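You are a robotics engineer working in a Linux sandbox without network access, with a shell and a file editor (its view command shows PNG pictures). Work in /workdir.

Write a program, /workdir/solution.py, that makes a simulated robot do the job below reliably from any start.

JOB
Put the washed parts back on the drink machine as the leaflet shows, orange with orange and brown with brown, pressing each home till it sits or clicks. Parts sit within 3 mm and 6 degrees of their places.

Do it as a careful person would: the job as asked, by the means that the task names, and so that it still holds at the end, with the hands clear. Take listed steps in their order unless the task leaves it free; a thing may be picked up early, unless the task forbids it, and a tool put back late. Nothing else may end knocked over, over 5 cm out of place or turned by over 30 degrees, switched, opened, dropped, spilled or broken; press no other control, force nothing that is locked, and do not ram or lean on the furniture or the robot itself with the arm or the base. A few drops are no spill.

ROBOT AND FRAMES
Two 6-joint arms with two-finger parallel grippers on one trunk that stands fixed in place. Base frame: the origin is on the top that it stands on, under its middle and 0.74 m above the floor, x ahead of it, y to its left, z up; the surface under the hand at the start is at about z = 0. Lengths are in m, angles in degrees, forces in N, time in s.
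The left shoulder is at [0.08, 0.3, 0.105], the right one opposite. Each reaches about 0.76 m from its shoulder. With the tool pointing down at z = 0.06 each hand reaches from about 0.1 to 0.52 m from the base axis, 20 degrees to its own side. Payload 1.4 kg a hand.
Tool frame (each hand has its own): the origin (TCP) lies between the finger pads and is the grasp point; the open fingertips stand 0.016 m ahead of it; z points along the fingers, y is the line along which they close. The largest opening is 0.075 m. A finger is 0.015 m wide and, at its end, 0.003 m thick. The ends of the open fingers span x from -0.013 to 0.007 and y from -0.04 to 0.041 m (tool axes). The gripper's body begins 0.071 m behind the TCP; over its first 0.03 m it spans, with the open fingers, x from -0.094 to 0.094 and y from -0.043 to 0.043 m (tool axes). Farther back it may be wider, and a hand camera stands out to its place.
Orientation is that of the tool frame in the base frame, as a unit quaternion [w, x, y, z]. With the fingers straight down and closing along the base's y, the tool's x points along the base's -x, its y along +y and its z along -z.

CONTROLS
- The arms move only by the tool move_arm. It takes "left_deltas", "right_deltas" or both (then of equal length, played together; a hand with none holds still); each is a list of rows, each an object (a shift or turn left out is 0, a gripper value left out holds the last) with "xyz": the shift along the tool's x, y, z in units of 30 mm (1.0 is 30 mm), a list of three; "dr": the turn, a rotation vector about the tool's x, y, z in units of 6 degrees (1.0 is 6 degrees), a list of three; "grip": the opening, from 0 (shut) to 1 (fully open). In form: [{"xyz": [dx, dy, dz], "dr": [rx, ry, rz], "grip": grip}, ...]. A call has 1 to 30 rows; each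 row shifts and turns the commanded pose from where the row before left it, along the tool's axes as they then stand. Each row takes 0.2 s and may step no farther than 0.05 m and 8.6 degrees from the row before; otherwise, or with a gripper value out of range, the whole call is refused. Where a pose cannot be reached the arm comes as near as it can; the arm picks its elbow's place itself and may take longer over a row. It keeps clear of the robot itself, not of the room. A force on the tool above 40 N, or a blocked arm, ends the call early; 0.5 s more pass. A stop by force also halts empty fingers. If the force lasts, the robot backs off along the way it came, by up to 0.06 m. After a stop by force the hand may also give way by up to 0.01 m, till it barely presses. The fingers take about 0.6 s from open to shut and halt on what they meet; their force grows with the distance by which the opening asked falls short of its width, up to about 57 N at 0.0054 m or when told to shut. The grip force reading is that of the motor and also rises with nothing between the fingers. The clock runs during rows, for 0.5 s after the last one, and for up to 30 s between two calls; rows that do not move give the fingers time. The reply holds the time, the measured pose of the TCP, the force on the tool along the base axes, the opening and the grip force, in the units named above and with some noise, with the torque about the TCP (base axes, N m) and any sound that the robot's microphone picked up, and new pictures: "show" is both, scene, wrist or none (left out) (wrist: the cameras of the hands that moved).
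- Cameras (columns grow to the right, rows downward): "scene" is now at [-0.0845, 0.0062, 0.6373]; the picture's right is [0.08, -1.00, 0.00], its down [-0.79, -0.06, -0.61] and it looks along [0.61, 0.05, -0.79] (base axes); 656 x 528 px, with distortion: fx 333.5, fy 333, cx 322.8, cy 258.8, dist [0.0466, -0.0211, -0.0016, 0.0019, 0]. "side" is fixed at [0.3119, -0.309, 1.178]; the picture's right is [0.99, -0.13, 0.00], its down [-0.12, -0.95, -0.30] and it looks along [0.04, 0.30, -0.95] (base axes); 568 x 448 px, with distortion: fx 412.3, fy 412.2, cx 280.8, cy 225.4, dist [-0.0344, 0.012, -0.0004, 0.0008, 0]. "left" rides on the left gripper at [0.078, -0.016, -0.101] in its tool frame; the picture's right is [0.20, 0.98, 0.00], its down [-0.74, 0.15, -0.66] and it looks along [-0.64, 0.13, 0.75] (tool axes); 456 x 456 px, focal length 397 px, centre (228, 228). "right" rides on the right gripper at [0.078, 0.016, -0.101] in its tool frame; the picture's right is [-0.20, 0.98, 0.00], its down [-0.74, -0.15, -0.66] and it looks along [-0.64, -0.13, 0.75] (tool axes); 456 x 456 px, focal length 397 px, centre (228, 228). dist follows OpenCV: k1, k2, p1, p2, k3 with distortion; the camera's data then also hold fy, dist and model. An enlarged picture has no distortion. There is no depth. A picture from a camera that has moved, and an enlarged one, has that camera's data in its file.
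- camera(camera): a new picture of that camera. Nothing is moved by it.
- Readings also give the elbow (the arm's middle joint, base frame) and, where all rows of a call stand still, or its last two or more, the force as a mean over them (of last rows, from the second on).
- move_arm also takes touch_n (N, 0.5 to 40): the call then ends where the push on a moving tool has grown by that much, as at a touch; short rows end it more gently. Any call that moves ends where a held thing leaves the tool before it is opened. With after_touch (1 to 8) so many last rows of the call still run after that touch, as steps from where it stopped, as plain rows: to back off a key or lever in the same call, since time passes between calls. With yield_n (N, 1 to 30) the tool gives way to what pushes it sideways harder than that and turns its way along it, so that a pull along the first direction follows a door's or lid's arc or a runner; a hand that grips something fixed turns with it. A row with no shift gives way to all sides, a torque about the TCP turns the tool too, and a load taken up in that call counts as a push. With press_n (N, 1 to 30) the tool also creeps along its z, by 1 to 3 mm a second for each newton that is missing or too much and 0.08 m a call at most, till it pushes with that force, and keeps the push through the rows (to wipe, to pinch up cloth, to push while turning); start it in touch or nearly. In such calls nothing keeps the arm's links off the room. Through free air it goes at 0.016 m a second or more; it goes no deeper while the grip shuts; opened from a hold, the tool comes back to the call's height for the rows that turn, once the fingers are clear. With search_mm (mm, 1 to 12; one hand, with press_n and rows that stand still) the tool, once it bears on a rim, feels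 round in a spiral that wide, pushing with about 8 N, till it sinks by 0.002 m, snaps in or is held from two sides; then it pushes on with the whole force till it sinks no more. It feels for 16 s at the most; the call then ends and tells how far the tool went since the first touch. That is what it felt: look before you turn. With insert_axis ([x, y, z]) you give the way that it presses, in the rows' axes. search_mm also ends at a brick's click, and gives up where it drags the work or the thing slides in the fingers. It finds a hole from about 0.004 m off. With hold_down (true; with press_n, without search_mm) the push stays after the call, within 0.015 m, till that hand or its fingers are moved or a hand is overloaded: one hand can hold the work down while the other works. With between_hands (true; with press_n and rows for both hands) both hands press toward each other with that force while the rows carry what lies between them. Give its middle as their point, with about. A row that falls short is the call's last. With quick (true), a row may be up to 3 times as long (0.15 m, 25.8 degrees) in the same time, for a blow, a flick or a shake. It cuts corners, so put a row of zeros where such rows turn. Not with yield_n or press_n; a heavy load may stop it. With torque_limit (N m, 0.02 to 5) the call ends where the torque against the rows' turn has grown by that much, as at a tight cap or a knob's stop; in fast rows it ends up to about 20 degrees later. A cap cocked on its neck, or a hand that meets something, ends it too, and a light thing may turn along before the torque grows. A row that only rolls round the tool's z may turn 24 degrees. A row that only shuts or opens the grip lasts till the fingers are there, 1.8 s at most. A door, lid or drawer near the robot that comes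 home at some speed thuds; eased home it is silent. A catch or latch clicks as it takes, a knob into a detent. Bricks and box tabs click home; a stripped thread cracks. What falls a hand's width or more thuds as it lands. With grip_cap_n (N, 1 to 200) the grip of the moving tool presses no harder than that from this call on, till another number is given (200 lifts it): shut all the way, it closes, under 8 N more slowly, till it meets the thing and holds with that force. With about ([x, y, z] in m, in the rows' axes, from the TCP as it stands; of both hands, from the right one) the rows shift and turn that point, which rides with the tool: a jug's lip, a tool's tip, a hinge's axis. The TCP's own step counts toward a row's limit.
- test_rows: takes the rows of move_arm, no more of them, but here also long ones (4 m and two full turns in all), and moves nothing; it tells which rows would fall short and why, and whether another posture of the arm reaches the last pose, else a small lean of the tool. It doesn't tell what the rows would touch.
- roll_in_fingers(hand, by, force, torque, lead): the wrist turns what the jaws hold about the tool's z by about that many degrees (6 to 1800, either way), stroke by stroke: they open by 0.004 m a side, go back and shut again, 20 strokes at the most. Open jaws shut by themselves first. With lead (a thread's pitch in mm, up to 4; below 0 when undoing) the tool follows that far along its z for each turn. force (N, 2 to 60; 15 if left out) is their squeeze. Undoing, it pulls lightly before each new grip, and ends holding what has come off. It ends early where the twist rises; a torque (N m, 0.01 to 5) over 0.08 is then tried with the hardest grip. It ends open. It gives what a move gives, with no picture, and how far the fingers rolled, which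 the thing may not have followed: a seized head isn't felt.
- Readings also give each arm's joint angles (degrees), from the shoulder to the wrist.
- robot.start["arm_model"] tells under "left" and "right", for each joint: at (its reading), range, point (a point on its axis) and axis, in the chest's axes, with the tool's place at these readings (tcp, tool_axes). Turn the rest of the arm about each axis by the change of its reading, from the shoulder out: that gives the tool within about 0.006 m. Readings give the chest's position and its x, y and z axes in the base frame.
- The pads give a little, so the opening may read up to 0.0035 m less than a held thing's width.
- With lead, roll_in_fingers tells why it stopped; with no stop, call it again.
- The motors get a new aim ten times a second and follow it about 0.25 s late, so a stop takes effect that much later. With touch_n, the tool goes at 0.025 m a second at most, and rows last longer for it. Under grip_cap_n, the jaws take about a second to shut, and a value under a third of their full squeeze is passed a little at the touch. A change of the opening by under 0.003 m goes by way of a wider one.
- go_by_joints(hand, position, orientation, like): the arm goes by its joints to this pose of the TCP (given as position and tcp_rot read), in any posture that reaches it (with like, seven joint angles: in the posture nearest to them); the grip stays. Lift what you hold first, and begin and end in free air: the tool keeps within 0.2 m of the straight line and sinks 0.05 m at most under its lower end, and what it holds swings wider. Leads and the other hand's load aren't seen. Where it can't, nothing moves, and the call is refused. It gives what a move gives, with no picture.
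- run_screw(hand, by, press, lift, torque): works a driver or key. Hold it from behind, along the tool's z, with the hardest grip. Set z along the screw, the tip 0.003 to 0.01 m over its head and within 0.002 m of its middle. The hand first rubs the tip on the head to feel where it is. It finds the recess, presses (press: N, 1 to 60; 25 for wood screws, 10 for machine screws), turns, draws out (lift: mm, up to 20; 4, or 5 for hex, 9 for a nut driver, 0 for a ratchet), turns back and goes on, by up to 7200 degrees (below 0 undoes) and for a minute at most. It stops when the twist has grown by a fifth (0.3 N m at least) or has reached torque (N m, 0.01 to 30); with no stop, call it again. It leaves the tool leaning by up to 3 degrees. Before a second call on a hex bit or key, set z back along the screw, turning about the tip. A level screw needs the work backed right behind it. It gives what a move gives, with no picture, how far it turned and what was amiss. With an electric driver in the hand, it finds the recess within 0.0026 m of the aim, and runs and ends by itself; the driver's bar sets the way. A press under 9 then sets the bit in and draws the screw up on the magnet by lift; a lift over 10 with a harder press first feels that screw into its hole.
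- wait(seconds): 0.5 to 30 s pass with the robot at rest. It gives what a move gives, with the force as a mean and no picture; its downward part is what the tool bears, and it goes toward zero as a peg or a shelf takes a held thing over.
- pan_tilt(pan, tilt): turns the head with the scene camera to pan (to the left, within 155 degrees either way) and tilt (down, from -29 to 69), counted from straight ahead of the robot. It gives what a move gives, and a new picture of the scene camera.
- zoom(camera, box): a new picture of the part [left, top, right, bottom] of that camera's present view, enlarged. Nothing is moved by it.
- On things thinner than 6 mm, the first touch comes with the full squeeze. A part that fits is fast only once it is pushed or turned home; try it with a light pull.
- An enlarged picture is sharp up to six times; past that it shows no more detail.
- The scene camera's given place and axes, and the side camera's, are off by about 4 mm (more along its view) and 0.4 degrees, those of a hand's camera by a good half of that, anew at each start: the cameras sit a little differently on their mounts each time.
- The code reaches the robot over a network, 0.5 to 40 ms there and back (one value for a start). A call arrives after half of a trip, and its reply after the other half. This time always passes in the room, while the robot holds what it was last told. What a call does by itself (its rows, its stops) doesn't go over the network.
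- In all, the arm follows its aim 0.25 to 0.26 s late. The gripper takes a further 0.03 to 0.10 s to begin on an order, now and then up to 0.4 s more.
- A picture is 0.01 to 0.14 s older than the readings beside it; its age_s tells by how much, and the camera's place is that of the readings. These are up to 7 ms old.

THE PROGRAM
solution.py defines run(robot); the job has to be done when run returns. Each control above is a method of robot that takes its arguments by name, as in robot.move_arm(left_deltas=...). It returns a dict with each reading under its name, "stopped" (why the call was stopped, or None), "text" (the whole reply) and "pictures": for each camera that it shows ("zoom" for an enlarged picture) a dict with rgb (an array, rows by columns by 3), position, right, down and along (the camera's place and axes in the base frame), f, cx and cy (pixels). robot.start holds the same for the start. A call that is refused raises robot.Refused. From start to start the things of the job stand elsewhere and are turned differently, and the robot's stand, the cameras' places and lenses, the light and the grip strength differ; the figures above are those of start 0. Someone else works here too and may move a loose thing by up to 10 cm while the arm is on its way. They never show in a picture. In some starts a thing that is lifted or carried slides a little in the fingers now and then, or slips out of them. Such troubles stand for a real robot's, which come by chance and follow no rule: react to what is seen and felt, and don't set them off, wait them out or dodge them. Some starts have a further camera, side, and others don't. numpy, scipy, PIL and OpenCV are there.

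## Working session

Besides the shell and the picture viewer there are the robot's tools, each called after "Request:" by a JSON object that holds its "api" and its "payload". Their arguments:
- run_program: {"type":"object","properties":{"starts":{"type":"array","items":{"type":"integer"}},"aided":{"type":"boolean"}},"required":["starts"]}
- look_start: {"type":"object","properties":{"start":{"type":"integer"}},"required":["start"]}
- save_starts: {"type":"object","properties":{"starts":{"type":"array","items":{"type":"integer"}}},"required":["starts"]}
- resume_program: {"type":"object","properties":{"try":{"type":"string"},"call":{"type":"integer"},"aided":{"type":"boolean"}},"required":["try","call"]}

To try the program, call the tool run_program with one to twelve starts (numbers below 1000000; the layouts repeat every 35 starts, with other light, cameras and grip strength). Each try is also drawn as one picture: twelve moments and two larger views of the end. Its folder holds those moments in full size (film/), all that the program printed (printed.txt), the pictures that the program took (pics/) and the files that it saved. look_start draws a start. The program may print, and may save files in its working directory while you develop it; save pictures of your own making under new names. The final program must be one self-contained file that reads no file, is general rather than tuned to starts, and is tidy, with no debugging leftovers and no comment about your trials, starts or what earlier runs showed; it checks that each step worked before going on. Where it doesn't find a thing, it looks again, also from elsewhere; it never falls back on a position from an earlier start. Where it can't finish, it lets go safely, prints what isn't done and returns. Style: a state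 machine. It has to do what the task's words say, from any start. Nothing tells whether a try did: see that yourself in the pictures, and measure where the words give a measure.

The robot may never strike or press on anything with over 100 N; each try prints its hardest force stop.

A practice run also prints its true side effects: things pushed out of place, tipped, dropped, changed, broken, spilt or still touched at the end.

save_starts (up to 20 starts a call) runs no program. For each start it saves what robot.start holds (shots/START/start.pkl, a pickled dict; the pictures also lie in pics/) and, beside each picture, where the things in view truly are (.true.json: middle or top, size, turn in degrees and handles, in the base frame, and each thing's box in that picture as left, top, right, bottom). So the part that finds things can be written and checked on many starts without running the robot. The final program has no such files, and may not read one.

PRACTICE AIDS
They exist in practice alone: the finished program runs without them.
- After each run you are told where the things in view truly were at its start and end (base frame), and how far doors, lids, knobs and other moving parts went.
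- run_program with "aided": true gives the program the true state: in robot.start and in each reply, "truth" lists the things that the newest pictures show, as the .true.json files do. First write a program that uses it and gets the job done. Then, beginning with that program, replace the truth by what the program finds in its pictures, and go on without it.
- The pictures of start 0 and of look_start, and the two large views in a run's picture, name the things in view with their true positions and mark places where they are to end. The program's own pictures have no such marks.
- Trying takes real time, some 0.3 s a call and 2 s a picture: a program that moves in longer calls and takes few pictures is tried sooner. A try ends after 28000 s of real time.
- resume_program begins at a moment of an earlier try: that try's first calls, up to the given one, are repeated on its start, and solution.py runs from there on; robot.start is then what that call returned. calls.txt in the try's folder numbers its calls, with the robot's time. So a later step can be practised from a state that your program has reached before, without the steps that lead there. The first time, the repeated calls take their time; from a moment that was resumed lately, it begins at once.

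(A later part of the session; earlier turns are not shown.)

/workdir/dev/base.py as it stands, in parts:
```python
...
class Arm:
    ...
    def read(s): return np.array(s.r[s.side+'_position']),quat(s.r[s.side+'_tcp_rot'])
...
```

```bash
cd /workdir; cmp solution.py old/solution_13b.py && echo same; python3 -c "import ast;ast.parse(open('solution.py').read());print('parses')"; wc -l solution.py
```

```text
same
parses
2486 solution.py
```

View /tmp/ends2.png

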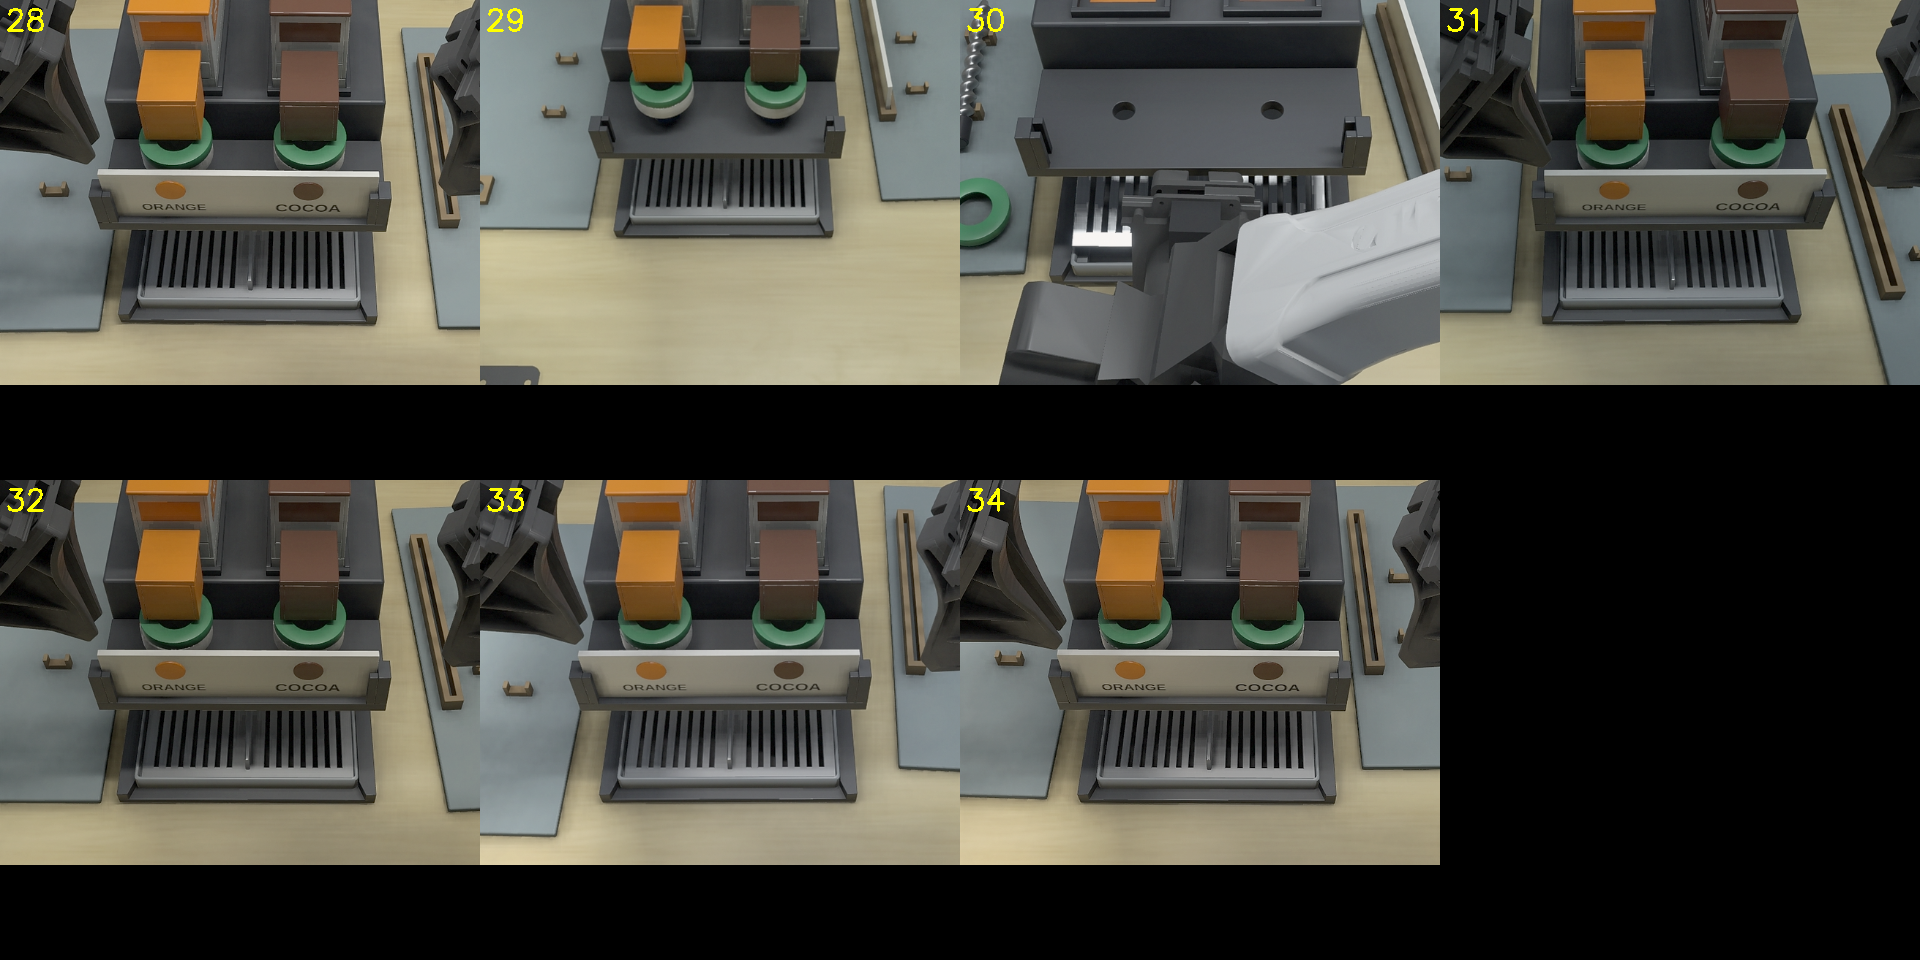

